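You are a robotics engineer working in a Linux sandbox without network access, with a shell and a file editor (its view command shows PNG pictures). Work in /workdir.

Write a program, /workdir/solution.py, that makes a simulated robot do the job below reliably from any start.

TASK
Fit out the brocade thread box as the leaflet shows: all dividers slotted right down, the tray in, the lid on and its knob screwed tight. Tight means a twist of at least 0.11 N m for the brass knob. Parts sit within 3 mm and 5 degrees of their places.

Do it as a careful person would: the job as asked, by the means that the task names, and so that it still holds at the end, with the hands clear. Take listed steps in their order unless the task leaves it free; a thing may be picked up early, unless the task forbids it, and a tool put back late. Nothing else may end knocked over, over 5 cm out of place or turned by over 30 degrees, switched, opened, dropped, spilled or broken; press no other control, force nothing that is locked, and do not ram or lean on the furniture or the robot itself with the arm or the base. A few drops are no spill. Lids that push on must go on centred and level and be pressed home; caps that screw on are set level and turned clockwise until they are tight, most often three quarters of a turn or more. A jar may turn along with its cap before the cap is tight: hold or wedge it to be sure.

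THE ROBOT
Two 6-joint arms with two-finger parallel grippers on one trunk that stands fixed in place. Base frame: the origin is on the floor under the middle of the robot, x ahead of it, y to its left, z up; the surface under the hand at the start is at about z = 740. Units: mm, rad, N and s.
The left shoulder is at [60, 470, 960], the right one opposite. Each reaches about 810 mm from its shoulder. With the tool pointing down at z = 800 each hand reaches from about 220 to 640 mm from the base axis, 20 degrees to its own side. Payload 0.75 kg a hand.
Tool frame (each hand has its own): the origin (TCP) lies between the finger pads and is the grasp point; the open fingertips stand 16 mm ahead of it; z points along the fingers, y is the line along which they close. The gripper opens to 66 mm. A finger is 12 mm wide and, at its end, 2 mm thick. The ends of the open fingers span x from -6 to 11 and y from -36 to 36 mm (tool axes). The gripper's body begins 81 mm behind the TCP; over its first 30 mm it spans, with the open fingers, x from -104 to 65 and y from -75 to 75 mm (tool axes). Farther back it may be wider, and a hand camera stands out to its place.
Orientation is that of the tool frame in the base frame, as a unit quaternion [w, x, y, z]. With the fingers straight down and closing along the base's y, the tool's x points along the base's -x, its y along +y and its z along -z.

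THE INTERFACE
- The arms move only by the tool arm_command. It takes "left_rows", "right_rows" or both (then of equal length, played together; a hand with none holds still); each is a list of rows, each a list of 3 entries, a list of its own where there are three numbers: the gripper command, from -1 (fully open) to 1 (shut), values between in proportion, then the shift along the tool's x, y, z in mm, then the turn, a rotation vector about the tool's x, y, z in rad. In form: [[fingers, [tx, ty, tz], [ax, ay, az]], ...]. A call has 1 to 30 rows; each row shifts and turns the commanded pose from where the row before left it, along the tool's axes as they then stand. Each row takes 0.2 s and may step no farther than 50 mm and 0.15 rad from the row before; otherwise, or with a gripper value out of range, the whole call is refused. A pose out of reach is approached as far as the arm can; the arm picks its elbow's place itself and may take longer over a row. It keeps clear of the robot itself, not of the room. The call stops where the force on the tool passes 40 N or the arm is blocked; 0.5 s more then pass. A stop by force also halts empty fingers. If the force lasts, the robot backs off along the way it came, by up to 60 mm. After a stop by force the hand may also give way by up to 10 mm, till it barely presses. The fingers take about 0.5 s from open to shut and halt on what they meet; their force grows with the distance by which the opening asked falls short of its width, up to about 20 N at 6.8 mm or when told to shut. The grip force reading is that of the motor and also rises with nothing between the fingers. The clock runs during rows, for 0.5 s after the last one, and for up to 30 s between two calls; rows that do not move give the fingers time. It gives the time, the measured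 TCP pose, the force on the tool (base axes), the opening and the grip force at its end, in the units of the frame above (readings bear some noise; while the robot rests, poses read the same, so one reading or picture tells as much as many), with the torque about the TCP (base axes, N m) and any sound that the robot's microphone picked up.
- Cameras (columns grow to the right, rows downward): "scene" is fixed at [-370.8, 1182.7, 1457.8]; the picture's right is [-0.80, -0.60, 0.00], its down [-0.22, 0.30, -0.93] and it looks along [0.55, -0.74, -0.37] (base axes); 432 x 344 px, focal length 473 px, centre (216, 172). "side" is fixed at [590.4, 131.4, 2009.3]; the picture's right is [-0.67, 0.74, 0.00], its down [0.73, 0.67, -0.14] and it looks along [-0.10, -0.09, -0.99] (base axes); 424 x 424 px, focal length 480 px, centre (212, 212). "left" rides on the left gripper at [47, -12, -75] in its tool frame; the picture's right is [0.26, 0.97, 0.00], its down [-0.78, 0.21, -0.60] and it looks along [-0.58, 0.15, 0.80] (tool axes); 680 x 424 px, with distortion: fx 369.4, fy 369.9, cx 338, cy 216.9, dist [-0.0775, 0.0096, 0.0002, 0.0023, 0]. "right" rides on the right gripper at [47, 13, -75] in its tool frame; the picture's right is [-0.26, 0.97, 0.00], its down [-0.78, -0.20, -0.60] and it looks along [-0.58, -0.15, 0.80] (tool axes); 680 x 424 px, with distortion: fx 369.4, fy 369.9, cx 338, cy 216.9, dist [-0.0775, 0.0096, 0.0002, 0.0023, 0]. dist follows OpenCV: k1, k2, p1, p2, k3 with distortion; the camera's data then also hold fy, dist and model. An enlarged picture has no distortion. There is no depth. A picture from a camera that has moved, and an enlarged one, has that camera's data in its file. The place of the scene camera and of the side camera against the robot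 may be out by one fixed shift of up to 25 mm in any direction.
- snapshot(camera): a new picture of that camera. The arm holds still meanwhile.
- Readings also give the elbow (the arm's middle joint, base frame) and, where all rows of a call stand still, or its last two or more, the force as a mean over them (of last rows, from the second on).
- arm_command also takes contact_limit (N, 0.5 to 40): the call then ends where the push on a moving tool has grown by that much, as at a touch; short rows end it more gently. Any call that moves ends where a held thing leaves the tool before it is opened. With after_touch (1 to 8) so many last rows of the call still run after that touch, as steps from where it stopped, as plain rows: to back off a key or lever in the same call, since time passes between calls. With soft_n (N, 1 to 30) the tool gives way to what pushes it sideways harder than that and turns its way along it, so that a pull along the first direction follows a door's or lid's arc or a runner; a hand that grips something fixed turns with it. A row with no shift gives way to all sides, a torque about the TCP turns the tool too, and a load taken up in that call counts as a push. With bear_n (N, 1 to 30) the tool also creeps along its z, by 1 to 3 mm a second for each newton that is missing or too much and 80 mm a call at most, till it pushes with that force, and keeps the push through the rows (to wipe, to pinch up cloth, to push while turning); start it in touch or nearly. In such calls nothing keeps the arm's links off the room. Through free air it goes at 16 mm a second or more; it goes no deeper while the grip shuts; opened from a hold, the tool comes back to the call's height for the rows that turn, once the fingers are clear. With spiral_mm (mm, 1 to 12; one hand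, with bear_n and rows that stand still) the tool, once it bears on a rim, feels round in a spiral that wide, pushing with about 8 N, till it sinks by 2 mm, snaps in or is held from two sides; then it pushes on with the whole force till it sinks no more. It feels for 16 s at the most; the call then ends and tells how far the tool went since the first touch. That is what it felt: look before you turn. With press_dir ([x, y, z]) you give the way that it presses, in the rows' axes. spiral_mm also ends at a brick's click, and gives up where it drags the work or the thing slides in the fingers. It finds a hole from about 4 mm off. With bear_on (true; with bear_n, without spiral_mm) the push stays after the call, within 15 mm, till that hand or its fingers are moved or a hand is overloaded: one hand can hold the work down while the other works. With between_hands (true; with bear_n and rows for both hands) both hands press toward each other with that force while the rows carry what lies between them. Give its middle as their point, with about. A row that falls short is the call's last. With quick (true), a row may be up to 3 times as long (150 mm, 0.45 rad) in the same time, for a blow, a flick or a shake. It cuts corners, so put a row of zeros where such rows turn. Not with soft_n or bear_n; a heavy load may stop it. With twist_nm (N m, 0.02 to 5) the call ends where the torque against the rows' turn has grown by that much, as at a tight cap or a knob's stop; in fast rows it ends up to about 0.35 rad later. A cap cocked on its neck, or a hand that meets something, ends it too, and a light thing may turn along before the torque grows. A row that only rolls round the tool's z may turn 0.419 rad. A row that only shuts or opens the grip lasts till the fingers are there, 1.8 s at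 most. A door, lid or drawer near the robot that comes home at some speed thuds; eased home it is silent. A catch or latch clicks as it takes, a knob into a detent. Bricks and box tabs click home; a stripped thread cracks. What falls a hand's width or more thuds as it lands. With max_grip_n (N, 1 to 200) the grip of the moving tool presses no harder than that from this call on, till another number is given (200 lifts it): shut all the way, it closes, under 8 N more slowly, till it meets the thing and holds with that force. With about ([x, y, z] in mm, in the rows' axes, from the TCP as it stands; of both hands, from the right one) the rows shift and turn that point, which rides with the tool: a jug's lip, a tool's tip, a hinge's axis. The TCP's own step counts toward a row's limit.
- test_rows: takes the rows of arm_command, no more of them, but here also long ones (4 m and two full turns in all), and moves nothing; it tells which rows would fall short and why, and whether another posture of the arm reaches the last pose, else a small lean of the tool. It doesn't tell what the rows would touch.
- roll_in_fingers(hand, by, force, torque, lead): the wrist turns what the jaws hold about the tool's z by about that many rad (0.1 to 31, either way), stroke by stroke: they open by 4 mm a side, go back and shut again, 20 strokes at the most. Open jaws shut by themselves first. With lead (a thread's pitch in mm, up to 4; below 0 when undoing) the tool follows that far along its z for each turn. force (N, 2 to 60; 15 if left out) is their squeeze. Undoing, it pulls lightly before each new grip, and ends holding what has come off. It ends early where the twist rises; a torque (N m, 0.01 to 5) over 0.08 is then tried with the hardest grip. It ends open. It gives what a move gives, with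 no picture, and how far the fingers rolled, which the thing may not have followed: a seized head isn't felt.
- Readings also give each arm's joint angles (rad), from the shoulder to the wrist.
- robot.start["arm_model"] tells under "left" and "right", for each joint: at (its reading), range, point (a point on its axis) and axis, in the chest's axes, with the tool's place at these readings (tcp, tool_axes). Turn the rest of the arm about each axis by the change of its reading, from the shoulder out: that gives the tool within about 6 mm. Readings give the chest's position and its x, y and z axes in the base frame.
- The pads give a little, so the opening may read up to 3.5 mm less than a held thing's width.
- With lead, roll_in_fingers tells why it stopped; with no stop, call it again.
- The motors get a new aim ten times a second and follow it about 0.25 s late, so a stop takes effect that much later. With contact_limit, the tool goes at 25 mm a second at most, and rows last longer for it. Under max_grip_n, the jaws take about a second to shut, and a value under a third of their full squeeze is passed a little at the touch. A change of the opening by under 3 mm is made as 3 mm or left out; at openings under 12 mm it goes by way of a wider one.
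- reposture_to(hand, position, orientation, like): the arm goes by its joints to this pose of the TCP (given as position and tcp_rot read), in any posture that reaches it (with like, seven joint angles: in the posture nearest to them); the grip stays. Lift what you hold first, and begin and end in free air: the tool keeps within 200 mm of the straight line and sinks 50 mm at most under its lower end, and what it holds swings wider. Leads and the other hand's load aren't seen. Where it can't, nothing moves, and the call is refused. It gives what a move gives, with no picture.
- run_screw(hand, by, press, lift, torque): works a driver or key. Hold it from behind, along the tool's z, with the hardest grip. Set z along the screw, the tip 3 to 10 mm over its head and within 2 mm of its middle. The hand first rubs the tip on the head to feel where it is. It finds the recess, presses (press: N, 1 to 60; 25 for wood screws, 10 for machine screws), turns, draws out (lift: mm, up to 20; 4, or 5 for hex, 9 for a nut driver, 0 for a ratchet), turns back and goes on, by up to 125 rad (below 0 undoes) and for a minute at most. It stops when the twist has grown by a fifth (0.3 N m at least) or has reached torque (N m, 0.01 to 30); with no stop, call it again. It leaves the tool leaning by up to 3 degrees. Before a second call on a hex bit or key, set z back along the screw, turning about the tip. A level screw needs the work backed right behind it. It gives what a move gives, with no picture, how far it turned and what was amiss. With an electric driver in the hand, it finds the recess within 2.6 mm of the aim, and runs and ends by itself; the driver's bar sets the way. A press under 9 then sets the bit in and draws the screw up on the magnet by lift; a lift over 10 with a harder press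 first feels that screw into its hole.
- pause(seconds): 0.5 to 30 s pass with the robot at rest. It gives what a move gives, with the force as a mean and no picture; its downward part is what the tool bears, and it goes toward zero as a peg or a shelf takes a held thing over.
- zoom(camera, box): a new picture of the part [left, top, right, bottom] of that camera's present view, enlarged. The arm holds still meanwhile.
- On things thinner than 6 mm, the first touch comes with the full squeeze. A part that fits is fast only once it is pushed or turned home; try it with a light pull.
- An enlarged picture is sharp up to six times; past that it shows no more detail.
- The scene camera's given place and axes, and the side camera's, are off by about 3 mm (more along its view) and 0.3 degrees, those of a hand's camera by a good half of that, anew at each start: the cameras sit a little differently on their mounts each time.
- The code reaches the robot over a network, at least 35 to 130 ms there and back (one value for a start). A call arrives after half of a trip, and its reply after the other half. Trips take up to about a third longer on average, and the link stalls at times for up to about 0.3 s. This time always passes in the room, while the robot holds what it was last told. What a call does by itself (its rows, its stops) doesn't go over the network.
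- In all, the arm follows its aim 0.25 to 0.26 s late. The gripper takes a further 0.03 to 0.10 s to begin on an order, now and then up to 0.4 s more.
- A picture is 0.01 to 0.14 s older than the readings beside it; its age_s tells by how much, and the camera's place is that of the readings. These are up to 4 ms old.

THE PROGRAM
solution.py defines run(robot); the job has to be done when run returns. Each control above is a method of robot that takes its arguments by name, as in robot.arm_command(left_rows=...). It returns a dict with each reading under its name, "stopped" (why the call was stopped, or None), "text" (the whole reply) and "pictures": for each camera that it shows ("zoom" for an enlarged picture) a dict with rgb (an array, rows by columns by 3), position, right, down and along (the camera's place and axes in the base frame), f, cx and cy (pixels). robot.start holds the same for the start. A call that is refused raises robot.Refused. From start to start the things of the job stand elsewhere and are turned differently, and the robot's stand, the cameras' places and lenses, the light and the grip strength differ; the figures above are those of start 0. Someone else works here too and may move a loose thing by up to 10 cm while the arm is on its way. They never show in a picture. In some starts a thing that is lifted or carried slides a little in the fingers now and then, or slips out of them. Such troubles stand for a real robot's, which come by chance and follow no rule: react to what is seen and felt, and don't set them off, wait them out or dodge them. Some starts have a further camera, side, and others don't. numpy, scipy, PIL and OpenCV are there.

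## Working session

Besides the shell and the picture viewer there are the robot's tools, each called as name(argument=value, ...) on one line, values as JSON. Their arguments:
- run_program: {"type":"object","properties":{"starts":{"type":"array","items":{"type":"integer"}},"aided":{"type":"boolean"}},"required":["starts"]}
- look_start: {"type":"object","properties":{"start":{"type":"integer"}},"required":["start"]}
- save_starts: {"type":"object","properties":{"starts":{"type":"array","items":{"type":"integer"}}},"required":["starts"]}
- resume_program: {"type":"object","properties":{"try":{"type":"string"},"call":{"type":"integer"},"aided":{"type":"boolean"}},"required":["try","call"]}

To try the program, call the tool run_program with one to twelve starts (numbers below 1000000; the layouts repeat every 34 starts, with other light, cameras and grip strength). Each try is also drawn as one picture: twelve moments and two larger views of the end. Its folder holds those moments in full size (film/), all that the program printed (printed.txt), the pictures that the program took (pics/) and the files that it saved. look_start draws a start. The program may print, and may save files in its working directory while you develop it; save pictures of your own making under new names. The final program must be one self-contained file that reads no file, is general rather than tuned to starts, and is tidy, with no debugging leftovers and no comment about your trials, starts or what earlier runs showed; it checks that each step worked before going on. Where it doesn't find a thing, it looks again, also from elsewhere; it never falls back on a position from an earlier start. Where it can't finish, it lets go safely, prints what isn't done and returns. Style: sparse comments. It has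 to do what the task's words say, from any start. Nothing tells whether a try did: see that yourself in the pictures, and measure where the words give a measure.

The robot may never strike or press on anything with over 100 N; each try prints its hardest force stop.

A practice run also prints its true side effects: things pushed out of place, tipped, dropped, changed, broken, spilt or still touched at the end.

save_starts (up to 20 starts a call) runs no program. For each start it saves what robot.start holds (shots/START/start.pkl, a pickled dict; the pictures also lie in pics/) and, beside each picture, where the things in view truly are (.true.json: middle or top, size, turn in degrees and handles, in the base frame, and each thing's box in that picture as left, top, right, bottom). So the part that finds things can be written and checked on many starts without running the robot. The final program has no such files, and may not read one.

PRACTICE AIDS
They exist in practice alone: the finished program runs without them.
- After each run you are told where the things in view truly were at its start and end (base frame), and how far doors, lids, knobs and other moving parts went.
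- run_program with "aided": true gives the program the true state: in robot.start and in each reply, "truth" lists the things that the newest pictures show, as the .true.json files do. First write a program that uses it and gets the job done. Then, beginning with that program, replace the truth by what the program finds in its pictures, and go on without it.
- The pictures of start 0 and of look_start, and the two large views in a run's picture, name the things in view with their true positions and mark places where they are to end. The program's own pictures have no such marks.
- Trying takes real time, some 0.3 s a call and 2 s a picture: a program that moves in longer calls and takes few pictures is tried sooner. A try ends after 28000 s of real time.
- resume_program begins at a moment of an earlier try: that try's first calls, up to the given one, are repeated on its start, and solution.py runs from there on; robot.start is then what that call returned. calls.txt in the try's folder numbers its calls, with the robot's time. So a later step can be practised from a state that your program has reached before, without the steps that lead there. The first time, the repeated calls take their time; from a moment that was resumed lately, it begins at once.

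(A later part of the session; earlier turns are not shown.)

```bash
cd /workdir && cat src/g_job.py
```

```text
# ---------------------------------------------------------------- the job

# The near end of the rack's outer rail, by which the board is drawn, and the radius at which its friction acts.
STUB, DRAG_RADIUS = np.array([RAILS_AT[0], -156., 3.]), 235.
# The room that the hands need between the box and other things.
ROOM = {'long': 22., 'cross': 22., 'low': 22., 'tray': 12., 'lid': 12., 'knob': 38., 'rack': 10.}


def turns_of(kind, seat):
    n = 8 if kind == 'knob' else 2
    return np.array([seat @ turned((0, 0, 0), 2 * np.pi * i / n) for i in range(n)])


class Job(Hands):
    """Brings the work within reach and fits the parts."""

    def __init__(self, robot):
        super().__init__(robot)
        self.parts, self.drawn = [], []

    def base_of(self, part):
        return {'low': self.tray, 'knob': self.lid}.get(part.kind, self.box)

    def seats_in_box(self, part):
        """The poses that a part may have in the finished box."""
        base, seat = self.base_of(part), SEATS[part.kind][self.of_kind(part.kind).index(part)]
        return turns_of(part.kind, seat if base is self.box else SEATS[base.kind][0] @ seat)

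    def efforts(self, kind, starts, ends, upright=False):
        """What it costs to take a part from a start to one of the ends, by [start,] arm, end and grasp."""
        grasps, costs = grasps_of(kind, upright)
        return np.stack([costs + arm.strain(starts[..., None, None, :, :] @ grasps, 30)
                         + arm.strain(ends[..., None, :, :] @ grasps, HOLDS[kind][4]) for arm in self.arms], -3)

    def barred(self, part, upright=False):
        """For each grasp, infinite if the hand would meet another thing on its way there, else zero."""
        _, depth, width, _, _ = HOLDS[part.hold]
        points = np.vstack([apply(t.T, t.shape.points) for t in self.things if t is not part and t.carrier is not part
                            and not (part.resting and part.kind in DIVIDERS and t.kind in (*DIVIDERS, 'rack'))])
        points = points[np.linalg.norm(points - part.p, axis=1) < 260]
        return np.array([np.inf if clashes(T, width + 14, points) or clashes(raised(T, depth + 40), OPEN, points) else 0
                         for T in part.T @ grasps_of(part.hold, upright)[0]])

    def choose(self, part, ends, upright=False):
        """The best arm, grasp and end for taking a part to one of the ends, or None."""
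        costs = self.efforts(part.hold, part.T, ends, upright) + self.barred(part, upright)
        grasps = grasps_of(part.hold, upright)[0]
        for index in np.argsort(costs, axis=None)[:np.isfinite(costs).sum()]:
            a, end, g = np.unravel_index(index, costs.shape)
            arm, T, U = self.arms[a], part.T @ grasps[g], ends[end] @ grasps[g]
            if arm.can(T, U, *[arm.drawn_in(raised(V, 130)) for V in (T, U)]):
                log('=====', part.kind, arm.name, 'cost %.1f' % costs[a, end, g], 'lean %.0f' % (180 - tilt_of(grasps[g])))  #dev
                return arm, grasps[g], end
        return None

    def board_path(self, shift):
        """The poses that the rack goes through when its stub is drawn by that shift."""
        path, n = [self.rack.T], int(np.linalg.norm(shift) / 40) + 1
        for _ in range(n):
            stub = apply(path[-1], STUB)
            r = stub - apply(path[-1], np.r_[BOARD.mean(0), STUB[2]])
            turn = np.cross(r, shift / n) / (DRAG_RADIUS ** 2 + r @ r)
            path.append(pose(shift / n) @ about(stub, turn) @ path[-1])
        return path

    def pick_cost(self, M):
        """How ill the parts would lie for the arms after a displacement M."""
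        total = 0
        for part in self.parts:
            grasps, costs = grasps_of(part.hold)
            total += min((costs + arm.strain(M @ part.T @ grasps, 30)).min() for arm in self.arms)
        return total

    def draw_board(self):
        """Draws the board nearer if the parts on it are too far out."""
        home, shifts = self.rack.T, grid((-160, -40), (-15, 101), 20)
        paths = [(np.linalg.norm(shift) / 4 + 25, self.board_path(shift)) for shift in shifts]
        paths.sort(key=lambda o: o[0] + self.pick_cost(o[1][-1] @ inv(home)))
        options = []
        for cost, path in [(0, [home])] + paths:
            self.rack.put(path[-1])
            if np.isfinite(self.pick_cost(np.eye(4))):
                options.append((cost + self.box_places()[0][0], path))
            if sum(np.isfinite(o[0]) for o in options) > 4:
                break
        self.rack.put(home)
        cost, path = min(options, key=lambda o: o[0], default=(0, [home]))
        log('draw', cost, [round(o[0]) for o in options if np.isfinite(o[0])], show(path[-1] @ inv(path[0])), apply(path[-1], STUB) - apply(path[0], STUB))  #dev
        if len(path) > 1:
            self.drawn = path
            self.move_board(path[1:])
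            on_board = self.box.rel
            self.locate(self.box)
            self.rack.put(self.box.T @ inv(on_board))
            self.box.rel = on_board

    def move_board(self, path):
        grasp = pinch(STUB, np.pi / 2, 0)
        arm = self.nearer(self.rack.p)
        self.park(arm.mate)
        view = self.survey(arm, apply(self.rack.T, (0, -80, 0)), 0, 330)
        found = self.measure(view, self.rack, (3., 1.), (1., .3))
        if found.good(.45, 40):
            grasp = inv(self.rack.T) @ self.grounded(view, self.rack, found.T) @ grasp
        self.drag(arm, self.rack, grasp, RAIL[0], path)

    def locate(self, thing):
        """Measures a standing thing that has been moved."""
        view = self.survey(self.nearer(thing.p), thing.p, 0, 400)
        found = self.measure(view, thing, (8., 4.), tries=4)
        if found.good(*SEARCH[thing.kind][3:5]):
            thing.put(self.grounded(view, thing, found.T))
        else:
            self.find(thing, [view])

    def fitting_costs(self, places):
        """What it costs to fit all parts with the box at each of these places."""
        total = np.zeros(len(places))
        for part in self.parts:
            open_ = np.isfinite(total)
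            ends, upright = places[open_, None] @ self.seats_in_box(part), part is self.knob
            costs = self.efforts(part.hold, part.T, ends, upright).min((1, 2, 3))
            if part is self.knob:
                grasps = grasps_of('knob', True)[0]
                costs = np.min([costs] + [arm.strain(ends[:, :1] @ grasps, 30).min(1) + 30 for arm in self.arms], 0)
            total[open_] += costs
        return total

    def box_places(self):
        """The places that the box can be slid to, with their costs, best first; None stands for where it is."""
        box = self.box
        options = [(self.fitting_costs(box.T[None])[0], None)]
        shifts = grid((-260, -200), (30, 200), 12)
        shifts = shifts[self.inside(box.p + shifts) > 45]
        for turn in np.radians([-24, -12, 0, 12, 24]):
            free, knob_free = np.ones((2, len(shifts)), bool)
            for share in (.25, .5, .75, 1):
                ghost = Thing('box', box.T @ turned((0, 0, 0), turn * share))
                for thing in self.things:
                    if thing is not box:
                        mask = knob_free if thing is self.knob else free
                        mask &= gap(ghost, thing, share * shifts) > (ROOM[thing.kind] if share == 1 else 6)
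            places = shifted(ghost.T, shifts[free])
            costs = self.fitting_costs(places) + 20 + 20 * ~knob_free[free] + np.linalg.norm(shifts[free], axis=1) / 25
            options += zip(costs + abs(turn) * 12 + np.maximum(70 - self.inside(places[:, :3, 3]), 0) / 4, places)
        return sorted(options, key=lambda o: o[0])

    def wall_hold(self, to):
        """The best arm and grasp on a wall for sliding the box to that pose, or None."""
        way, options = unit(offset(self.box.T, to)[:3]), []
        for yaw, side, shift, lean in product(np.arange(4) * np.pi / 2, (1, -1), (0, -20, -40), (10, 22, 34)):
            along, out = rot([0, 0, yaw]).T[:2]
            point = side * out * (BOX - WALL) / 2 + shift * along + (BOX[2] - 18) * UP
            grasp = pinch(point, yaw, lean)
            for arm in self.arms:
                cost = arm.strain(np.array([self.box.T, to]) @ grasp, 26).sum() + abs(np.cross(point, way)[2]) + lean / 2
                options += [(cost, arm, grasp)] if np.isfinite(cost) else []
        options.sort(key=lambda o: o[0])
        return next(((arm, grasp) for _, arm, grasp in options if arm.can(self.box.T @ grasp, to @ grasp)), None)

    def slide_box(self):
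        """Slides the box to where both arms reach it; false if it is there already."""
        for cost, to in self.box_places():
            log('box place', cost, None if to is None else show(to))  #dev
            if not np.isfinite(cost):
                raise Trouble('there is no place for the box from which all parts are within reach')
            if to is None:
                return False
            if self.wall_hold(to):
                break
        knob, ghosts = self.knob, [Thing('box', between(self.box.T, to, s)) for s in np.linspace(0, 1, 7)]
        for hops in range(4):
            clear = min(gap(ghost, knob) for ghost in ghosts) > 5 and gap(ghosts[-1], knob) > ROOM['knob'] - 8
            handy = np.isfinite(self.efforts('knob', knob.T, to @ self.seats_in_box(knob), True)).any()
            if clear and (handy or hops > 1):
                arm, grasp = self.wall_hold(to)
                self.park(arm.mate)
                self.drag(arm, self.box, grasp, WALL, [to])
                self.locate(self.box)
                return True
            self.retry(knob, lambda: self.set_aside(knob, ghosts))
        raise Trouble('the knob stays in the way of the box')

    def set_aside(self, part, boxes):
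        """Moves a part to a spot clear of the boxes from which it can be fitted to the last, or toward such a spot."""
        spots = grid((200, -600), (820, 560), 15, self.floor)
        spots = spots[self.inside(spots) > (27 if part is self.knob else 45)]
        others = [t for t in self.things if t is not part and not t.done] + [self.rest]
        seats, upright = boxes[-1].T @ self.seats_in_box(part), part is self.knob
        fitters = [arm for arm in self.arms if np.isfinite(arm.strain(seats[:, None] @ grasps_of(part.hold, upright)[0], 30)).any()]
        options, barred, (grasps, leans) = [], self.barred(part), grasps_of(part.hold)
        for turn in np.arange(8) * np.pi / 4:
            ghost = Thing(part.kind, turned((0, 0, 0), turn))
            room = np.min([gap(ghost, t, spots) - (25 if t is self.box else 0) for t in others], 0)
            free, places, room = spots[room > 12], shifted(ghost.T, spots[room > 12]), room[room > 12]
            later = self.efforts(part.hold, places, seats, upright).min((1, 2, 3))
            margin = np.min([gap(ghost, box, free) for box in boxes] + [gap(ghost, boxes[-1], free) - 25], 0)
            later[margin < 15] = np.inf
            later += np.maximum(40 - margin, 0) / 2
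            for arm in fitters:
                leeway = gap(ghost, self.box, free + 90 * unit((arm.shoulder - free) * [1, 1, 0]))
                relay = 60 + (leans + arm.strain(places[:, None] @ grasps, 30)).min(1)
                later = np.where(leeway > 45, np.minimum(later, relay), later)
            costs = (self.efforts(part.hold, part.T, places) + barred).min((0, 2)) + later
            options += zip(costs + np.maximum(40 - room, 0) / 2, places)
        for cost, T in sorted(options, key=lambda o: o[0])[:40]:
            way = np.isfinite(cost) and self.choose(part, T[None])
            if way:
                log('aside', cost, show(T))  #dev
                self.park(way[0].mate)
                self.take(way[0], part, way[1])
                self.set_down(way[0], part, T)
                return True
        raise Trouble(f'the {part.kind} is out of reach')

    def retry(self, part, attempt):
        """Repeats an attempt till it works, and looks for the part again whenever it was lost."""
        for _ in range(6):
            try:
                if attempt():
                    return
            except Lost as lost:
                log('LOST', lost)  #dev
                self.recover(part)
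        raise Trouble(f'the {part.kind} could not be fitted')

    def recover(self, part):
        if part.carrier is not self.rack:
            part.attach(self.rack)
        for arm in self.arms:
            if arm.T[2, 3] < CLEAR - 20:
                arm.grip(HOLDS[part.hold][2] + 14)
                self.leave(arm)
            arm.width = OPEN
        part.resting = True
        if part.kind in DIVIDERS:
            view = self.survey(self.nearer(part.p), part.p, 0, 380)
            found = self.measure(view, part, self.looseness(part, 6., 3.), tries=4)
            if not found.good(.55, 40):
                raise Trouble(f'a {part.kind} divider is lost')
            part.put(self.grounded(view, part, found.T))
        else:
            self.find(part)

    def fit_part(self, part):
        base = self.base_of(part)
        taken = [t.p for t in self.of_kind(part.kind) if t.done and t is not part]
        free = [s for s in SEATS[part.kind] if all(np.linalg.norm(apply(base.T, s[:3, 3]) - p) > 15 for p in taken)]
        # The seats farthest from the watching hand come first, so that no divider hides the next.
        seats = turns_of(part.kind, max(free, key=lambda s: np.linalg.norm(apply(base.T, s[:3, 3]) - self.nearer(part.p).mate.shoulder)))
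        way = self.choose(part, base.T @ seats, part is self.knob)
        if way is None:
            if part.kind in DIVIDERS or part is self.lid:
                raise Trouble(f'the {part.kind} is out of reach')
            return not self.set_aside(part, [self.box])
        arm, grasp, i = way
        if part is self.knob:
            self.park(arm.mate)
        else:
            self.watch(arm.mate)
        self.take(arm, part, grasp)
        place = {'tray': self.lower_in, 'lid': self.put_lid, 'knob': self.screw_on}.get(part.kind, self.slot_in)
        place(arm, part, base, seats[i])
        part.done = part is self.knob or (self.lid_seated() if part is self.lid else self.seated(arm, part, seats[i]))
        return part.done

    def seated(self, arm, part, seat):
        """Looks whether a divider or the tray is right down: with the other hand's camera and, in doubt, with its own."""
        for eye in (arm.mate, arm):
            if eye is arm:
                self.survey(arm, self.box.p, 0, 330)
            part.rel = seat
            seen = self.sight(eye, part.carrier, part, spread([1, 1, 3], [1, 1, 2]))
            miss = apply(inv(seat) @ part.rel, part.shape.corners) - part.shape.corners
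            log('SEATED?', part.kind, seen, miss.min(0), miss.max(0))  #dev
            if seen and (miss < 3.5).all() and (miss > [-3.5, -3.5, -6]).all():
                part.rel = seat
                return True
        if not seen:
            raise Lost(f'the {part.kind} is not in its seat')
        return False

    def lid_seated(self):
        """Looks from both sides whether all corners of the lid are down."""
        box, lid = self.box, self.lid
        if lid.carrier is not box:
            return False
        seat = min(turns_of('lid', SEATS['lid'][0]), key=lambda s: abs(wrap(yaw_of(s) - yaw_of(lid.rel))))
        seen, places = [], []
        for eye in sorted(self.arms, key=lambda arm: arm is not self.watched):
            self.park(eye.mate)
            self.watch(eye, 50, 18)
            lid.rel = seat
            if self.sight(eye, box, lid, spread([1, 1, 3], [1.5, 1.5, .5])):
                seen.append(lid.rel)
            places.append(level(box.T, BOX[2]))
        box.put(between(*places, .5))
        if not seen:
            raise Lost('the lid is not on the box')
        heights = [(apply(T, lid.shape.corners) - apply(seat, lid.shape.corners))[:, 2].max() for T in seen]
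        log('LID?', np.round(heights, 1), show(places[0]), show(places[1]))  #dev
        lid.done = np.mean(heights) < 4.3
        lid.rel = seat if lid.done else between(seen[0], seen[-1], .5)
        return lid.done

    def work(self):
        self.look_around()
        self.parts = [t for kind in SEATS for t in self.of_kind(kind)]
        checkpoint(self, 'looked')  #dev
        self.arrange()

    def arrange(self):
        self.draw_board()
        for _ in range(3):
            if not self.slide_box():
                break
        if np.linalg.norm(self.box.p - self.places[0][:3, 3]) > 60:
            self.calibrate()
        self.finish()

    def finish(self):
        for part in self.parts:
            if not part.done:
                checkpoint(self, part.kind)  #dev
                self.retry(part, lambda: self.fit_part(part))
        self.lid.hold, self.lid.done = 'lid by knob', False
        self.retry(self.lid, lambda: self.lid_seated() or self.fit_part(self.lid))
        checkpoint(self, 'end')  #dev

    def free_hand(self, arm):
        for part in self.things:
            if part.carrier is arm and arm.load:
                self.set_down(arm, part, part.origin)
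        if arm.T[2, 3] < CLEAR - 20:
            arm.grip(min(arm.opening + 11, OPEN))
            self.leave(arm)

    def tidy_up(self):
        """Lets go of everything, pushes the board back and takes the hands away."""
        steps = [(self.free_hand, arm) for arm in self.arms]
        if self.drawn:
            steps.append((self.move_board, self.drawn[-2::-1]))
        for step, argument in steps + [(self.park, arm) for arm in self.arms]:
            try:
                step(argument)
            except (Trouble, self.robot.Refused) as trouble:
                log('TIDY', trouble)  #dev
                print('While tidying up:', trouble)


def run(robot):
    job = Job(robot)
    try:
        job.work()
    except (Trouble, robot.Refused, np.linalg.LinAlgError) as trouble:
        log(_tb.format_exc())  #dev
        print('Stopped:', trouble)
    job.tidy_up()
    left = [part.kind for part in job.parts if not part.done] if job.parts else list(SEATS)
    print('Not fitted: ' + ', '.join(left) if left else 'All parts are fitted and the knob is tight.')
```

```bash
cd /workdir && cat src/e_cell.py
```

```text
# ---------------------------------------------------------------- the work cell

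BOARD_TOP, BOARD_HEIGHT, LID_REST, TIPS = 746., 6., 12., 16.
CLEAR = BOARD_TOP + BOX[2] + 80
# The board's outline in the frame of its rack, whose x points toward the box.
BOARD = np.array([(-140., -190.), (660., 190.)])
OVERVIEWS = {'right': ((520, -20), (380, -140), (470, -320)), 'left': ((520, 20), (360, 140), (500, 300))}
# For each part that is searched for: the steps in mm and degrees, the slack in pixels, and the least score, count and tint.
SEARCH = {'box': (10, 6, 7, .7, 170, -9), 'tray': (10, 6, 7, .42, 130, .2), 'lid': (10, 6, 7, .58, 70, 1.4),
          'knob': (4, 180, 3, .55, 18, -9), 'long': (6, 4, 5, .66, 120, .12)}
COUNTS = {'long': 2, 'cross': 3, 'low': 3}


class Thing:
    """A part and its pose, which is kept against whatever carries it: an arm, another thing or nothing."""

    def __init__(self, kind, T=np.eye(4), carrier=None):
        self.kind, self.hold, self.shape, self.carrier = kind, kind, SHAPES[kind], carrier
        self.resting, self.done, self.origin = True, False, T
        self.put(T)

    @property
    def T(self):
        return self.rel if self.carrier is None else self.carrier.T @ self.rel

    @property
    def p(self):
        return self.T[:3, 3]

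    def put(self, T):
        self.rel = T if self.carrier is None else inv(self.carrier.T) @ T

    def attach(self, carrier):
        T, self.carrier = self.T, carrier
        self.put(T)

    def corners(self):
        return apply(self.T, self.shape.corners)


def gap(a, b, shifts=np.zeros(3)):
    """The distance between two things' footprints, with the first moved by each of the shifts."""
    axes = np.vstack([level(t.T)[:3, :2].T for t in (a, b)])
    A, B, moved = a.corners() @ axes.T, b.corners() @ axes.T, shifts @ axes.T
    return np.maximum(A.min(0) + moved - B.max(0), B.min(0) - A.max(0) - moved).max(-1)


def grid(lo, hi, step, z=0.):
    return np.array(list(product(np.arange(lo[0], hi[0], step), np.arange(lo[1], hi[1], step), [z])), float)


def level(T, height=0.):
    """T set upright about the point at that height."""
    return turned(apply(T, (0, 0, height)) - height * UP, yaw_of(T))


def doubt(view, T, mm, deg):
    """The covariance of a pose T that comes from not knowing the camera's."""
    return carried(spread(mm, deg), inv(view.T) @ T)


def calibrate(arms, sightings, places):
    """Finds the arms' errors and the places where the box has stood, and how far each sighting is off.

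    A sighting is an arm, its joints, the number of the place, the box in the camera's frame and the covariance of that."""
    n = len(ERRORS)
    weights = [np.linalg.cholesky(np.linalg.inv(cov + carried(spread(.35, .07), Z))).T for *_, Z, cov in sightings]

    def unpack(x):
        errors = {arm: x[i * n:i * n + n] * ERRORS for i, arm in enumerate(arms)}
        return errors, [turned((u, v, BOARD_TOP + 2 * x[2 * n]), yaw) for u, v, yaw in x[2 * n + 1:].reshape(-1, 3)]

    def misses(x):
        errors, boxes = unpack(x)
        return np.array([W @ offset(arm.camera(q, errors[arm]) @ Z, boxes[k]) for (arm, q, k, Z, _), W in zip(sightings, weights)])

    x = np.concatenate([arm.errors / ERRORS for arm in arms] + [[0]] + [np.r_[T[:2, 3], yaw_of(T)] for T in places])
    x = least_squares(lambda x: np.r_[misses(x).ravel(), x[:2 * n + 1]], x, loss='soft_l1', f_scale=2., max_nfev=12).x
    errors, places[:] = unpack(x)
    for arm in arms:
        arm.errors = errors[arm]
    return np.linalg.norm(misses(x), axis=1)


class Cell:
    """The two arms and what they know of the things on the board."""

    def __init__(self, robot):
        self.robot = robot
        self.left, self.right = self.arms = [Arm(robot, name) for name in HANDS]
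        self.things, self.rack, self.floor = [], None, BOARD_TOP
        self.box, self.tray, self.lid, self.knob = (Thing(kind) for kind in ('box', 'tray', 'lid', 'knob'))
        self.sightings, self.places, self.rest, self.watched = [], [], None, None
        self.left.mate, self.right.mate = self.right, self.left

    def nearer(self, p):
        return self.left if p[1] > 0 else self.right

    def of_kind(self, kind):
        return [t for t in self.things if t.kind == kind]

    def inside(self, P):
        """How far within the board's outline the points are."""
        P = apply(inv(self.rack.T), P)[..., :2]
        return np.minimum(P - BOARD[0], BOARD[1] - P).min(-1)

    def grounded(self, view, thing, T):
        """The pose T of a standing thing, moved along the sight line to the height of what it stands on."""
        z, top = self.floor, thing.shape.corners[-1, 2]
        if thing is self.lid and (self.rest is None or np.linalg.norm(T[:2, 3] - self.rest.p[:2]) < 50):
            z += LID_REST
        elif self.rack and self.inside(T[:3, 3]) < -8:
            z -= BOARD_HEIGHT
        point = apply(T, top * UP)
        T = pose(view.on_plane(view.project(point), z + top)[0] - point) @ T
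        return level(T, RAIL[2] / 2 if thing.kind in DIVIDERS else top)

    def rise(self, arm, z=CLEAR):
        T = arm.tool(arm.goal)
        if T[2, 3] < z - 1:
            arm.glide(arm.drawn_in(raised(T, z - T[2, 3])), 25, 0, 0)

    def park(self, *arms):
        for arm in arms:
            T = pose(arm.shoulder + [230, -40 * arm.side, 90], pointing(0))
            if np.linalg.norm(arm.T[:3, 3] - T[:3, 3]) > 30:
                self.rise(arm)
                arm.travel(T)

    def survey(self, arm, aim, turn=0., distance=520., steep=62.):
        """A picture of the board about that point."""
        self.park(arm.mate)
        self.rise(arm)
        p = np.r_[aim[:2], BOARD_TOP]
        poses = [arm.viewpoint(p, arm.bearing(p) + np.radians(turn), np.radians(steep - i), distance) for i in range(0, 25, 6)]
        arm.travel(next((T for T in poses if arm.stretch(T) < REACH - 5 and arm.can(T)), arm.drawn_in(poses[2])))
        return arm.look()

    def measure(self, view, thing, own=(2., 1.5), camera=(1.5, .4), tries=2, T=None, more=()):
        """Fits a thing that lies about at T. own is a covariance, or mm and degrees along the board."""
        T = thing.T if T is None else T
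        if np.ndim(own) == 1:
            own = spread([own[0], own[0], .4], [.15, .15, own[1]])
        hiding = [(t.shape.blocks, t.T) for t in self.things if t is not thing] + [(GRIPPER, view.other)]
        return fit([view, *more], thing.shape, T, own + doubt(view, T, *camera), hiding, tries)

    def spot(self, view, thing, near=None):
        """The pose at which a view best shows a thing standing on the board, or None."""
        step, turn, slack, score, count, tinted = SEARCH[thing.kind]
        spots = grid((200, -600), (820, 560), step, self.floor + (LID_REST if thing is self.lid else 0))
        if near is not None:
            spots = spots[np.linalg.norm((spots - near)[:, :2], axis=1) < 70]
        if self.rack:
            spots = spots[(self.inside(spots) > -70) & (apply(inv(self.rack.T), spots)[:, 1] < BOARD[1, 1] + 10)]
        best = Fit(None, None)
        for T in islice(sweep(view, thing.shape, spots, np.radians(np.arange(0, 180, turn)), slack), 8):
            found = self.measure(view, thing, (.6 * step, min(.6 * turn, 4)), (3., .8) if self.places else (6., 2.), T=T)
            if found.good(score, count) and found.score * found.count > best.score * best.count:
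                if thing.shape.hue is None or tint(view, thing.shape, found.T) @ thing.shape.hue > tinted:
                    best = found
        return best.T

    def searching(self, thing, views):
        """Pictures in which to look for a thing: those at hand, where it last was, and then all over."""
        yield from views
        for turn in (0, 25, -25):
            if thing in self.things:
                yield self.survey(self.nearer(thing.p), thing.p, turn)
            for arm in self.arms[::1 if thing.kind == 'long' else -1]:
                for aim in OVERVIEWS[arm.name]:
                    yield self.survey(arm, aim, turn)

    def find(self, thing, views=()):
        """Finds a thing that stands on the board; a second look, aimed at it, has to bear it out."""
        for view in self.searching(thing, views):
            T = self.spot(view, thing)
            if T is not None:
                view = self.survey(self.nearer(T[:3, 3]), T[:3, 3], 0, 300 if thing is self.knob else 450)
                T = self.spot(view, thing, T[:3, 3])
            if T is not None:
                thing.put(self.grounded(view, thing, T))
                if thing not in self.things:
                    self.things.append(thing)
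                return view
        raise Trouble(f'the {thing.kind} was not found')

    def cards_beside(self, view, T):
        """The dividers, as worth, kind and pose, that best fill a row of slots in which one of them stands at T."""
        fits, sure = {}, {0: level(T)}
        for slot in sorted(range(-7, 8), key=abs):
            near = min(sure, key=lambda s: abs(s - slot))
            for kind in COUNTS:
                found = self.measure(view, Thing(kind), (1.5, .5), (1., .3), T=sure[near] @ pose((0, 40 * (slot - near), 0)))
                worth = found.score * min(found.count / 40, 1) + .5 * min(tint(view, SHAPES[kind], found.T) @ HUES[kind], .3)
                fits[slot, kind] = worth, kind, level(found.T)
            worth, _, U = max((fits[slot, kind] for kind in COUNTS), key=lambda f: f[0])
            if worth > .65:
                sure[slot] = U
        kinds, rows = [kind for kind, n in COUNTS.items() for _ in range(n)], []
        for first in range(-7, 1):
            table = [[fits[first + i, kind] for kind in kinds] for i in range(len(kinds))]
            order = linear_sum_assignment([[-f[0] for f in line] for line in table])[1]
            rows.append([line[k] for line, k in zip(table, order)])
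        return max(rows, key=lambda row: sum(f[0] for f in row))

    def find_rack(self, views=()):
        """Finds the dividers, and from their row the rack and the board."""
        first = Thing('long')
        view = self.find(first, views)
        self.things.remove(first)
        for turn, least in ((0, .62), (-20, .55), (20, .5), (-40, .45), (0, .42), (None, .4)):
            cards = self.cards_beside(view, self.measure(view, first, (4., 1.5)).T)
            log('cards', [(round(float(w), 2), k) for w, k, _ in cards])  #dev
            worths = np.array([card[0] for card in cards])
            if worths.min() > least and np.median(worths) > .65:
                places, weights = np.array([T[:3, 3] for _, _, T in cards]), worths ** 2
                along, middle = np.polyfit(RACK_SLOTS, places, 1, w=weights)
                T = turned(np.r_[middle[:2], self.floor], np.arctan2(-along[0], along[1]))
                self.rack = Thing('rack', T if apply(inv(T), self.box.p)[0] > 0 else T @ turned((0, 0, 0), np.pi))
                self.things += [self.rack] + [Thing(kind, T @ pose((0, y, 0)), self.rack) for (_, kind, _), y in zip(cards, RACK_SLOTS)]
                return
            if turn is not None:
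                aim = max([first.p] + [T[:3, 3] for w, _, T in cards if w > .65], key=lambda p: p[0]) - (185, 0, 0)
                view = self.survey(self.nearer(aim), aim, turn, 480, 52)
        raise Trouble('the dividers were not all found')

    def calibration_views(self, arm, box):
        target, way = box.p + 50 * UP, arm.bearing(box.p)
        for turn, elevation, distance, roll in ((0, 50, 360, 0), (-28, 42, 380, 25), (0, 36, 300, -40), (0, 66, 290, 55),
                                                (30, 52, 320, 0), (10, 68, 380, -50), (-10, 48, 470, 45), (0, 58, 240, -10)):
            for flatter in (0, 8, 16, 24):
                T = arm.viewpoint(target, way + np.radians(turn), np.radians(elevation - flatter), distance, np.radians(roll))
                if T[2, 3] > BOARD_TOP + 150 and arm.stretch(T) < REACH - 10 and arm.joints(T) is not None:
                    yield T
                    break

    def calibrate(self):
        """Looks at the box from several postures of each arm and works out the arms' errors."""
        box, least = self.box, 3 if self.places else 5
        for _ in range(3):
            sightings, places = list(self.sightings), self.places + [box.T]
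            for arm in self.arms:
                self.park(arm.mate)
                self.rise(arm)
                for T in islice(self.calibration_views(arm, Thing('box', box.T)), 6 if self.places else 8):
                    arm.travel(T)
                    view = arm.look()
                    seen = sum(s[0] is arm for s in sightings)
                    found = self.measure(view, box, camera=(4., 1.2) if seen > 1 else (8., 3.), tries=4)
                    if found.good(.66, 120):
                        sightings.append((arm, view.q, len(self.places), inv(view.T) @ found.T, found.cov))
                        if seen < 2:
                            calibrate(self.arms, sightings, places)
                            box.put(places[-1])
            if sightings:
                sightings = [s for s, miss in zip(sightings, calibrate(self.arms, sightings, places)) if miss < 6]
            if all(sum(s[0] is arm and s[2] == len(self.places) for s in sightings) >= least for arm in self.arms):
                calibrate(self.arms, sightings, places)
                if self.places:
                    self.rack.put(places[0] @ inv(self.places[0]) @ self.rack.T)
                box.put(places[-1])
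                self.floor, self.sightings, self.places = box.p[2], sightings, places
                return
            self.find(box)
        raise Trouble('the cameras could not be matched to the arms')

    def look_around(self):
        views = {}
        for arm in self.arms:
            views[arm] = [self.survey(arm, aim) for aim in OVERVIEWS[arm.name][::-1]]
            arm.find_mount(views[arm])
        self.find(self.box, views[self.right][::-1] + views[self.left][::-1])
        self.calibrate()
        for arm in self.arms:
            for view in views[arm]:
                view.T = arm.camera(view.q)
        self.find_rack(views[self.left] + views[self.right])
        for thing in (self.tray, self.lid, self.knob):
            self.find(thing, views[self.right] + views[self.left])
        for thing in (self.box, self.tray, self.lid, self.knob):
            thing.attach(self.rack)
        self.rest = copy(self.lid)
```

```bash
cd /workdir && cat src/c_vision.py; cat tools/hook.py exp.py exp_fin.py exp_knob.py tail.py; cat tools/ed.py tools/lg.py tools/tilts.py; ls runs | tail -8
```

```text
# ---------------------------------------------------------------- vision

# What the left hand's fingers cover of its own camera's view, at unit distance; the right hand is its mirror image.
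OPEN_FINGERS = ([(-1.1, -.28), (-.29, -.35), (-.28, -.2), (-.74, .7), (-1.1, .7)],
                [(.3, -.19), (1.1, .2), (1.1, .7), (.4, .7), (.25, -.08)])
SHUT_FINGERS = ([(.02, -.26), (-.62, -.14), (-.78, .3), (-1., .7), (1.1, .7), (.86, .1), (.48, .03)],)


class View:
    """A picture with its camera's pose T; hidden marks the pixels that the hand's own fingers cover."""

    def __init__(self, pic):
        self.rgb = np.asarray(pic['rgb'], np.float32)
        self.h, self.w = self.rgb.shape[:2]
        self.f = np.array([pic['f'], pic.get('fy', pic['f'])], float)
        self.c = np.array([pic['cx'], pic['cy']], float) - .5
        self.dist = np.array(pic.get('dist', np.zeros(5)), float)
        self.T = pose(pic['position'], square([pic['right'], pic['down'], pic['along']]))
        self.hidden = np.zeros((self.h, self.w), np.uint8)
        self.smooth = cv2.GaussianBlur(self.rgb, (0, 0), .7)
        self.light = np.percentile(self.rgb[::4, ::4].mean(2), 85)
        self.maps = {}

    def hide_fingers(self, hand, opening):
        for outline in (OPEN_FINGERS if opening > 8 else ()) + (SHUT_FINGERS if opening < 60 else ()):
            corners = np.array(outline) * [100 if hand == 'left' else -100, 100]
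            cv2.fillPoly(self.hidden, [np.int32(self.pixels(np.c_[corners, np.full(len(corners), 100.)]))], 1)

    def pixels(self, C):
        """Pixels of points given in the camera's frame."""
        n = np.clip(C[..., :2] / np.maximum(C[..., 2:], 1.), -1.8, 1.8)
        if self.dist.any():
            k1, k2, p1, p2, k3 = self.dist
            x, y = n[..., 0], n[..., 1]
            r = x * x + y * y
            n = np.stack([x * k + 2 * p1 * x * y + p2 * (r + 2 * x * x), y * k + p1 * (r + 2 * y * y) + 2 * p2 * x * y], -1)
        return n * self.f + self.c

    def project(self, P):
        return self.pixels(apply(inv(self.T), P))

    def on_plane(self, uv, z):
        K = np.array([[self.f[0], 0, self.c[0]], [0, self.f[1], self.c[1]], [0, 0, 1]])
        n = cv2.undistortPoints(np.asarray(uv, float).reshape(-1, 1, 2), K, self.dist)[:, 0]
        d = np.c_[n, np.ones(len(n))] @ self.T[:3, :3].T
        return self.T[:3, 3] + d * ((z - self.T[2, 3]) / np.minimum(d[:, 2:], -1e-3))

    def clear(self, uv, margin=3):
        x, y = np.round(uv[..., 0]).astype(int), np.round(uv[..., 1]).astype(int)
        ok = (x >= margin) & (x < self.w - margin) & (y >= margin) & (y < self.h - margin)
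        return ok & (self.hidden[np.clip(y, 0, self.h - 1), np.clip(x, 0, self.w - 1)] == 0)


def blocked(eye, P, blocks, slack=.4):
    """Which of the points P lie behind one of the blocks, seen from eye."""
    d = eye - P
    d = np.where(np.abs(d) < 1e-9, 1e-9, d)[:, None]
    a, b = (blocks[:, 0] + slack - P[:, None]) / d, (blocks[:, 1] - slack - P[:, None]) / d
    near, far = np.minimum(a, b).max(2), np.maximum(a, b).min(2)
    return ((near < far) & (far > 0) & (near < 1)).any(1)


def showing(shape, eye):
    """Which of a shape's edge points show from an eye in its frame, and how squarely their two faces look at it."""
    look = unit(eye - shape.points)
    c1, c2 = (shape.n1 * look).sum(1), (shape.n2 * look).sum(1)
    ok = (np.maximum(c1, c2) > 0) & (np.abs((shape.tangents * look).sum(1)) < .97)
    if not shape.creases:
        ok &= np.minimum(c1, c2) <= 0
    return ok & ~blocked(eye, shape.points, shape.blocks), c1, c2


class Edges:
    """The edge points of a shape at pose T that a view should show; others are (blocks, pose) that may hide them."""

    def __init__(self, view, shape, T, others=()):
        ok, c1, c2 = showing(shape, apply(inv(T), view.T[:3, 3]))
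        M = inv(view.T) @ T
        C = apply(M, shape.points)
        ok &= (C[:, 2] > 20) & view.clear(view.pixels(C))
        for blocks, U in others:
            ok &= ~blocked(apply(inv(U), view.T[:3, 3]), apply(inv(U) @ T, shape.points), blocks)
        P, c1, c2 = shape.points[ok], c1[ok], c2[ok]
        self.view, self.points, self.weights, self.dark = view, P, shape.weights[ok], shape.dark

        def px(Q):
            return view.pixels(apply(M, Q))
        self.uv = px(P)
        self.along = unit(px(P + .1 * shape.tangents[ok]) - self.uv)
        normal = self.along[:, ::-1] * [1, -1]
        # Normals point toward the first face if it shows, else toward the part.
        toward = np.where((c1 > 0)[:, None], shape.into[ok], -shape.n1[ok])
        self.normal = normal * np.where((normal * (px(P + .1 * toward) - self.uv)).sum(1) < 0, -1, 1)[:, None]
        crease = (c1 > 0) & (c2 > 0)
        self.keys = np.where(crease[:, None], shape.keys[ok], shape.hues[ok])
        self.weights = self.weights * np.where(crease & ~shape.keys[ok].any(1), shape.creases, 1.)
        moves = [np.broadcast_to(e, P.shape) for e in np.eye(3)] + [np.cross(e, P) for e in np.eye(3)]
        self.J = np.stack([((px(P + 1e-3 * m) - self.uv) * self.normal).sum(1) * 1e3 for m in moves], 1)

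    def profiles(self, reach):
        """Edge strength along each normal, -reach to reach pixels: on a scale up to 1, and as plain slope."""
        steps = np.arange(-reach - 1, reach + 2)
        at = (self.uv[:, None] + steps[:, None] * self.normal[:, None]).astype(np.float32)
        line = 0
        for k in (-3, -1.5, 0, 1.5, 3):
            m = at + (k * self.along[:, None]).astype(np.float32)
            line = line + cv2.remap(self.view.smooth, m[..., 0], m[..., 1], cv2.INTER_LINEAR, borderMode=cv2.BORDER_REPLICATE) / 5
        slope = line[:, 2:] - line[:, :-2]
        g = slope / (line[:, 1:-1] + 25)
        size = np.linalg.norm(g, axis=2)
        lean = (g * self.keys[:, None]).sum(2)
        size = np.where(self.keys.any(1)[:, None], np.clip(4 * lean, 0, size), size)
        size *= self.view.clear(at[:, 1:-1], 1)
        strength = size ** 2 / (size ** 2 + .12 ** 2)
        if self.dark:
            # A glint or the pattern on a dark part has more dark beyond it; its outline has not.
            gray = np.pad(line.mean(2), ((0, 0), (3, 0)), 'edge')
            beyond = np.minimum(np.minimum(gray[:, :-5], gray[:, 1:-4]), gray[:, 2:-3])
            strength *= np.clip(beyond / self.view.light * 3 - .8, 0, 1)
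        return strength, np.linalg.norm(slope, axis=2) * (size > .06)


class Fit:
    def __init__(self, T, cov, score=0., count=0, shown=0):
        self.T, self.cov, self.score, self.count, self.shown = T, cov, score, count, shown

    def good(self, score=.5, count=40):
        return self.score >= score and self.count >= count


def peaks(slope):
    """Local maxima of the profiles, with their fractional offsets."""
    a, b, c = slope[:, :-2], slope[:, 1:-1], slope[:, 2:]
    top = (b > a) & (b >= c) & (b > 0)
    return np.pad(top, ((0, 0), (1, 1))), np.pad(np.clip(.5 * (a - c) / np.minimum(a - 2 * b + c, -1e-6), -.5, .5), ((0, 0), (1, 1)))


def vote(sets, centre, cov, rng):
    """The pose step, drawn from about centre, that puts most edge points on edges."""
    J = np.vstack([e.J for e in sets])
    w = np.concatenate([e.weights for e in sets])
    reach = int(np.clip(np.percentile(np.abs(J @ centre) + 3 * np.sqrt(((J @ cov) * J).sum(1)), 90), 5, 70))
    got = [e.profiles(reach) for e in sets]
    marks = np.pad(np.vstack([s * peaks(p)[0] for s, p in got]), ((0, 0), (12, 12)))
    rows, info = np.arange(len(J)), np.linalg.inv(cov)
    mean, now = centre, cov
    for _ in range(9):
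        blur = float(np.clip(.35 * np.median(np.sqrt(((J @ now) * J).sum(1))), .9, 5))
        field = marks.copy()
        for k in range(1, int(2.5 * blur) + 1):
            near = np.exp(-.5 * (k / blur) ** 2) * marks
            field[:, k:] = np.maximum(field[:, k:], near[:, :-k])
            field[:, :-k] = np.maximum(field[:, :-k], near[:, k:])
        D = mean + rng.standard_normal((700, 6)) @ np.linalg.cholesky(now).T
        at = np.clip(np.rint(D @ J.T).astype(int) + reach + 12, 0, field.shape[1] - 1)
        score = field[rows, at] @ w / w.sum() - .002 * (((D - centre) @ info) * (D - centre)).sum(1)
        best = D[np.argsort(-score)[:35]]
        mean, now = best.mean(0), 1.3 * np.cov(best.T) + .05 * now
    return mean


def fit(views, shape, T0, cov, others=(), tries=2):
    """Fits a shape's pose to the views, given that it lies at T0 with that covariance."""
    rng = np.random.default_rng(0)
    best, info = Fit(T0, cov), np.linalg.inv(cov)

    def edges(T):
        sets = [Edges(v, shape, T, others) for v in views]
        return [e for e in sets if len(e.uv)]
    for _ in range(tries):
        T = T0
        for scale in (1., .15):
            sets = edges(T)
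            if sum(len(e.uv) for e in sets) < 12:
                return best
            T = nudge(T, vote(sets, np.zeros(6), cov * scale, rng))
        result = None
        for gate in (3., 2., 1.5, 1.2, 1.2):
            sets = edges(T)
            if not sets:
                break
            J = np.vstack([e.J for e in sets])
            w = np.concatenate([e.weights for e in sets])
            strength, slope = (np.vstack(x) for x in zip(*[e.profiles(5) for e in sets]))
            top, frac = peaks(slope)
            where = np.arange(-5, 6) + frac
            scale = np.concatenate([np.full(len(e.uv), np.clip(e.view.f[0] / 900, 1, 1.6)) for e in sets])[:, None]
            merit = top * strength * np.exp(-.5 * (where / (gate * scale)) ** 2)
            rows, k = np.arange(len(J)), merit.argmax(1)
            miss, merit = where[rows, k], merit[rows, k]
            W = w * merit / 1.5 ** 2
            H = (J.T * W) @ J + info
            T = nudge(T, np.linalg.solve(H, J.T @ (W * miss) + info @ offset(T, T0)))
            result = Fit(T, np.linalg.inv(H), float(w @ merit / w.sum()), int((merit > .3).sum()), len(merit))
        if result and result.score > best.score:
            best = result
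        if best.score > .75:
            break
    return best


def edge_maps(view, slack):
    """Edge strength in eight directions, widened by slack pixels."""
    if slack not in view.maps:
        log = np.log(view.smooth + 25)
        gx, gy = cv2.Sobel(log, -1, 1, 0) / 4, cv2.Sobel(log, -1, 0, 1) / 4
        full = np.sqrt((gx * gx + gy * gy).sum(2)) + 1e-6
        maps = []
        for a in np.arange(8) * np.pi / 8:
            g = np.linalg.norm(gx * np.float32(np.cos(a)) + gy * np.float32(np.sin(a)), axis=2)
            m = (g * g / (g * g + .15 ** 2) * (g > .95 * full) * (view.hidden == 0)).astype(np.float32)
            m = cv2.dilate(cv2.blur(m, (3, 3)), np.ones((slack, slack), np.uint8))
            m = cv2.GaussianBlur(m, (0, 0), slack / 3)
            maps.append(m - .7 * cv2.blur(m, (8 * slack, 8 * slack)))
        view.maps[slack] = np.array(maps)
    return view.maps[slack]


def sweep(view, shape, spots, turns, slack):
    """The upright poses, among the spots and turns, at which the shape's edges best meet the picture's; best first."""
    spots = spots[view.clear(view.project(spots + shape.corners.mean(0)), -60)]
    tiles = np.floor(spots[:, :2] / 130) @ [1, 100]
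    maps, found = edge_maps(view, slack), []
    for tile, turn in product(np.unique(tiles), turns):
        shifts = spots[tiles == tile]
        T = turned(shifts.mean(0), turn)
        keep = np.flatnonzero(showing(shape, apply(inv(T), view.T[:3, 3]))[0])
        keep = keep[::max(1, len(keep) // 80)]
        P, w = apply(T, shape.points[keep]), shape.weights[keep]
        d = view.project(P + shape.tangents[keep] @ T[:3, :3].T) - view.project(P)
        way = np.rint(np.arctan2(d[:, 0], -d[:, 1]) * 8 / np.pi).astype(int) % 8
        uv = view.project(P + (shifts - T[:3, 3])[:, None])
        x, y = np.clip(np.rint(uv), 0, [view.w - 1, view.h - 1]).astype(int).transpose(2, 0, 1)
        score = (maps[way, y, x] * view.clear(uv)) @ w / w.sum()
        found += [(score[i], shifts[i], turn) for i in np.argsort(-score)[:40 // len(turns) + 1]]
    poses = []
    for _, p, turn in sorted(found, key=lambda f: -f[0]):
        if all(np.linalg.norm(p - T[:3, 3]) > 18 or abs(wrap(turn - yaw_of(T), np.pi)) > .2 for T in poses):
            poses.append(turned(p, turn))
            yield poses[-1]


def tint(view, shape, T):
    """How a shape at T differs from the ground around it, as the logarithm of the ratio of their colours."""
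    rng = np.random.default_rng(0)
    blocks = shape.blocks[rng.integers(len(shape.blocks), size=300)]
    inner = blocks[:, 0] + (blocks[:, 1] - blocks[:, 0]) * rng.uniform(.15, .85, (300, 3))
    around = unit(rng.normal(size=(300, 3)) * [1, 1, 0]) * (np.abs(shape.corners[0, :2]).max() + rng.uniform(15, 60, (300, 1)))
    colours = []
    for P in (inner, around):
        uv = view.project(apply(T, P))
        x, y = np.rint(uv[view.clear(uv)]).astype(int).T
        if len(x) < 30:
            return np.zeros(3)
        colours.append(np.log(view.smooth[y, x] + 8))
    bright = colours[1].sum(1) >= np.percentile(colours[1].sum(1), 50)
    return np.median(colours[0], axis=0) - np.median(colours[1][bright], axis=0)


# ======== development hooks (never in the final program)
import pickle as _pk, time as _time, traceback as _tb
np.set_printoptions(precision=2, suppress=True, linewidth=200)
_LOG = open('log.txt', 'w'); _N = [0]; _TRUTH = {}; _T = [0.]
_KIND = {'low divider': 'low', 'cross divider': 'cross', 'long divider': 'long', 'lift-out tray': 'tray',
         'brocade thread box': 'box', 'brocade lid': 'lid', 'brass knob': 'knob'}
def log(*a):
    print('%6.1f c%d' % (_T[0], _TRUTH.get('calls', 0)), *a, file=_LOG, flush=True)
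class Spy:
    def __init__(s, robot):
        s._r = robot; s.start = robot.start; s.Refused = robot.Refused; _TRUTH['now'] = robot.start.get('truth')
    def __getattr__(s, n):
        f = getattr(s._r, n)
        def call(**k):
            r = f(**k); _TRUTH['calls'] = _TRUTH.get('calls', 0) + 1; _TRUTH['reply'] = r
            _T[0] = r.get('t', _T[0])
            if r.get('truth'): _TRUTH['now'] = r['truth']
            if r.get('pictures'): _TRUTH['pic'] = next(iter(r['pictures'].values()))
            if r.get('stopped'): log('STOPPED', n, r['stopped'])
            extra = [l for l in r['text'].split('\n') if not l.startswith(('t:', 'left', 'right', 'chest', 'arm_command stops so far', 'stops so far', 'stopped in')) and l.strip()]
            if extra and n not in ('snapshot', 'zoom'): log('TEXT', n, ' | '.join(extra)[:400])
            return r
        return call
def true_things():
    return [(_KIND[t['name']], turned([*t['centre'][:2], t['foot_top_z'][0]], np.radians(t['yaw'])), t) for t in _TRUTH['now'] or () if t['name'] in _KIND]
def show(T): return '%s yaw %.1f tilt %.1f' % (np.round(T[:3, 3], 1), np.degrees(yaw_of(T)), tilt_of(T))
def showd(d): return '%s %s' % (np.round(d[:3], 1), np.round(np.degrees(d[3:]), 1))
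_view = Arm.view
def _v(self, reply):
    v = _view(self, reply); _N[0] += 1; v.n = _N[0]; v.canvas = v.rgb[:, :, ::-1].astype(np.uint8).copy()
    pic = dict(_TRUTH['pic']); pic['rgb'] = cv2.imencode('.png', np.asarray(pic['rgb']))[1]
    _pk.dump(dict(pic=pic, T=v.T, q=v.q, hand=self.name, opening=self.opening, truth=reply.get('truth')), open('v%03d.pkl' % v.n, 'wb'))
    cv2.imwrite('v%03d.jpg' % v.n, v.canvas)
    return v
Arm.view = _v
_fit = fit
def fit(views, shape, T0, cov, others=(), tries=2):
    f = _fit(views, shape, T0, cov, others, tries); v = views[0]
    if hasattr(v, 'n'):
        kind = ([k for k in SHAPES if SHAPES[k] is shape] + ['?'])[0]
        tt = [(np.linalg.norm(T[:3, 3] - f.T[:3, 3]), t) for k, T, t in true_things() if k == kind]
        t = min(tt, key=lambda x: x[0])[1] if tt else None
        log('  fit v%03d %s %.2f/%d/%d' % (v.n, kind, f.score, f.count, f.shown), show(f.T), 'step', showd(offset(T0, f.T)),
            'true %s %s %s %s' % (t['centre'][:2], t['foot_top_z'][0], t['yaw'], t['tilt']) if t else '')
        for p in Edges(v, shape, f.T, others).uv:
            cv2.circle(v.canvas, tuple(np.rint(p * 16).astype(int)), 12, (0, 255, 255) if f.score > .5 else (0, 0, 255), -1, cv2.LINE_AA, 4)
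        cv2.imwrite('v%03d.jpg' % v.n, v.canvas)
    return f
_cal = calibrate
def calibrate(arms, sightings, places):
    m = _cal(arms, sightings, places)
    if len(sightings) > 9:
        log('calib', [show(B) for B in places], m.round(1))
        for a in arms: log('  ', a.name, np.degrees(a.errors[:10]), a.errors[10:13], np.degrees(a.errors[13:]))
    return m
_rows = Arm.rows; _JL = []
def _r(self, rows, **o):
    r = _rows(self, rows, **o)
    _JL.append((self.name, self.solve(self.aim, self.q), self.q, self.chain(self.q)[1], r[self.name + '_force'], r[self.name + '_ft_torque'], r['stopped'], len(rows)))
    _pk.dump(_JL, open('joints.pkl', 'wb'))
    return r
Arm.rows = _r

def checkpoint(c, name=''):
    import base64, zlib
    objs = c.arms + c.things + ([c.rest] if c.rest else [])
    def enc(v):
        if isinstance(v, (Thing, Arm)): return ('ref', [i for i, o in enumerate(objs) if o is v][0])
        if isinstance(v, list): return [enc(x) for x in v]
        if isinstance(v, tuple): return ('tuple', [enc(x) for x in v])
        if isinstance(v, View): return ('view', {k: x for k, x in v.__dict__.items() if k in ('h', 'w', 'f', 'c', 'dist', 'T')})
        return v
    dump = [{k: enc(v) for k, v in o.__dict__.items() if k not in ('robot', 'shape')} for o in objs + [c]]
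    n = _TRUTH.get('calls', 0)
    open('state%04d.b64' % n, 'w').write(base64.b64encode(zlib.compress(_pk.dumps((dump, n, _N[0])))).decode())
    log('CHECKPOINT', n, name)
def restore(robot, text):
    import base64, zlib
    dump, n, v = _pk.loads(zlib.decompress(base64.b64decode(text)))
    _TRUTH['calls'] = n; _N[0] = v
    objs = [Arm.__new__(Arm), Arm.__new__(Arm)] + [Thing(d['kind']) for d in dump[2:-1]] + [Job(robot) if 0 else Job.__new__(Job)]
    def dec(v):
        if isinstance(v, list): return [dec(x) for x in v]
        if isinstance(v, tuple) and len(v) == 2 and isinstance(v[0], str):
            if v[0] == 'ref': return objs[v[1]]
            if v[0] == 'tuple': return tuple(dec(v[1]))
            w = View.__new__(View); w.__dict__.update(v[1]); return w
        return v
    for o, d in zip(objs, dump): o.__dict__.update({k: dec(v) for k, v in d.items()})
    for o in objs[:2] + objs[-1:]: o.robot = robot
    return objs[-1]
def tell(c, arm, s):
    t = None
    if _TRUTH.get('now'):
        arm.look()
        t = {k: x for k, T, x in true_things()}
        t = (np.array(t['knob']['centre']) - t['lid']['centre'], t['knob']['tilt'], t['lid']['centre'], t['lid']['tilt']) if 'knob' in t and 'lid' in t else None
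    log('KNOB', s, np.round(c.knob.p - apply(c.lid.T, LID[2] * UP), 1), 't%.1f' % tilt_of(c.knob.T), arm.force, arm.opening, 'true', t)
main = run
def main(robot):
    c = restore(robot, STATE)
    for t in c.things: t.__dict__.setdefault('hold', t.kind)
    try: c.finish()
    except Trouble: log(_tb.format_exc()); print('trouble')
    c.tidy_up()
def main(robot):
    c = restore(robot, STATE)
    try: c.retry(c.knob, lambda: c.fit_part(c.knob))
    except Trouble: log(_tb.format_exc()); print('trouble')
    tell(c, c.left, 'end')
def run(robot):
    try: main(Spy(robot))
    except Exception as e:
        log(_tb.format_exc()); print('EXC',repr(e))
def sub(f, a, b, n=1):
    s = open(f).read()
    assert s.count(a) >= 1, (f, a)
    if n == 1: assert s.count(a) == 1, (f, a, s.count(a))
    open(f, 'w').write(s.replace(a, b))
def cut(f, a, b, new):
    s = open(f).read(); i = s.index(a); j = s.index(b, i + 1) if b else len(s)
    open(f, 'w').write(s[:i] + new + s[j:])
A, B, C, D, E, F, G = ['/workdir/src/' + n for n in ('a_geom.py', 'b_shapes.py', 'c_vision.py', 'd_arm.py', 'e_cell.py', 'f_hands.py', 'g_job.py')]
#!/usr/bin/env python3
# lg.py run_start from_call to_call [exclude-regex] [include-regex]
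import sys,re,glob
d=glob.glob('/workdir/runs/%s*'%sys.argv[1].replace(':','_start'))[0]; a=int(sys.argv[2]); b=int(sys.argv[3])
ex=sys.argv[4] if len(sys.argv)>4 and sys.argv[4] else 'settle|TEXT'; inc=sys.argv[5] if len(sys.argv)>5 else ''
for l in open(d+'/log.txt'):
    m=re.match(r'\s*[\d.]+ c(\d+) (.*)',l)
    if not m or not a<=int(m[1])<=b or re.search(ex,m[2]) or not re.search(inc,m[2]): continue
    t=re.sub(r'\s+',' ',m[2]).replace('[ ','[').replace(' ]',']').replace(' yaw ',' ').replace(' tilt ',' t').replace('np.float64','')
    t=re.sub(r'(\d)\.0?(?=[ ,\]])',r'\1',t).replace('-0 ','0 ').replace('-0]','0]')
    print(m[1],t.strip()[:190])
import sys,glob,pickle
for d in sorted(sum([glob.glob('/workdir/runs/%s_*'%a) for a in sys.argv[1:]],[])):
    last={}
    for f in sorted(glob.glob(d+'/v*.pkl')):
        t=pickle.load(open(f,'rb'))['truth'] or []
        for k in ('long','cross','low','lift','brocade lid','brass'):
            x=[a for a in t if a['name'].startswith(k)]
            if len(x)>=len(last.get(k,[])) and x: last[k]=x
    print(d[-12:], {k:[a['tilt'] for a in v] for k,v in last.items()})
043_start148
043_start149
043_start150
043_start151
043_start152
043_start153
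043_start154
043_start155
```

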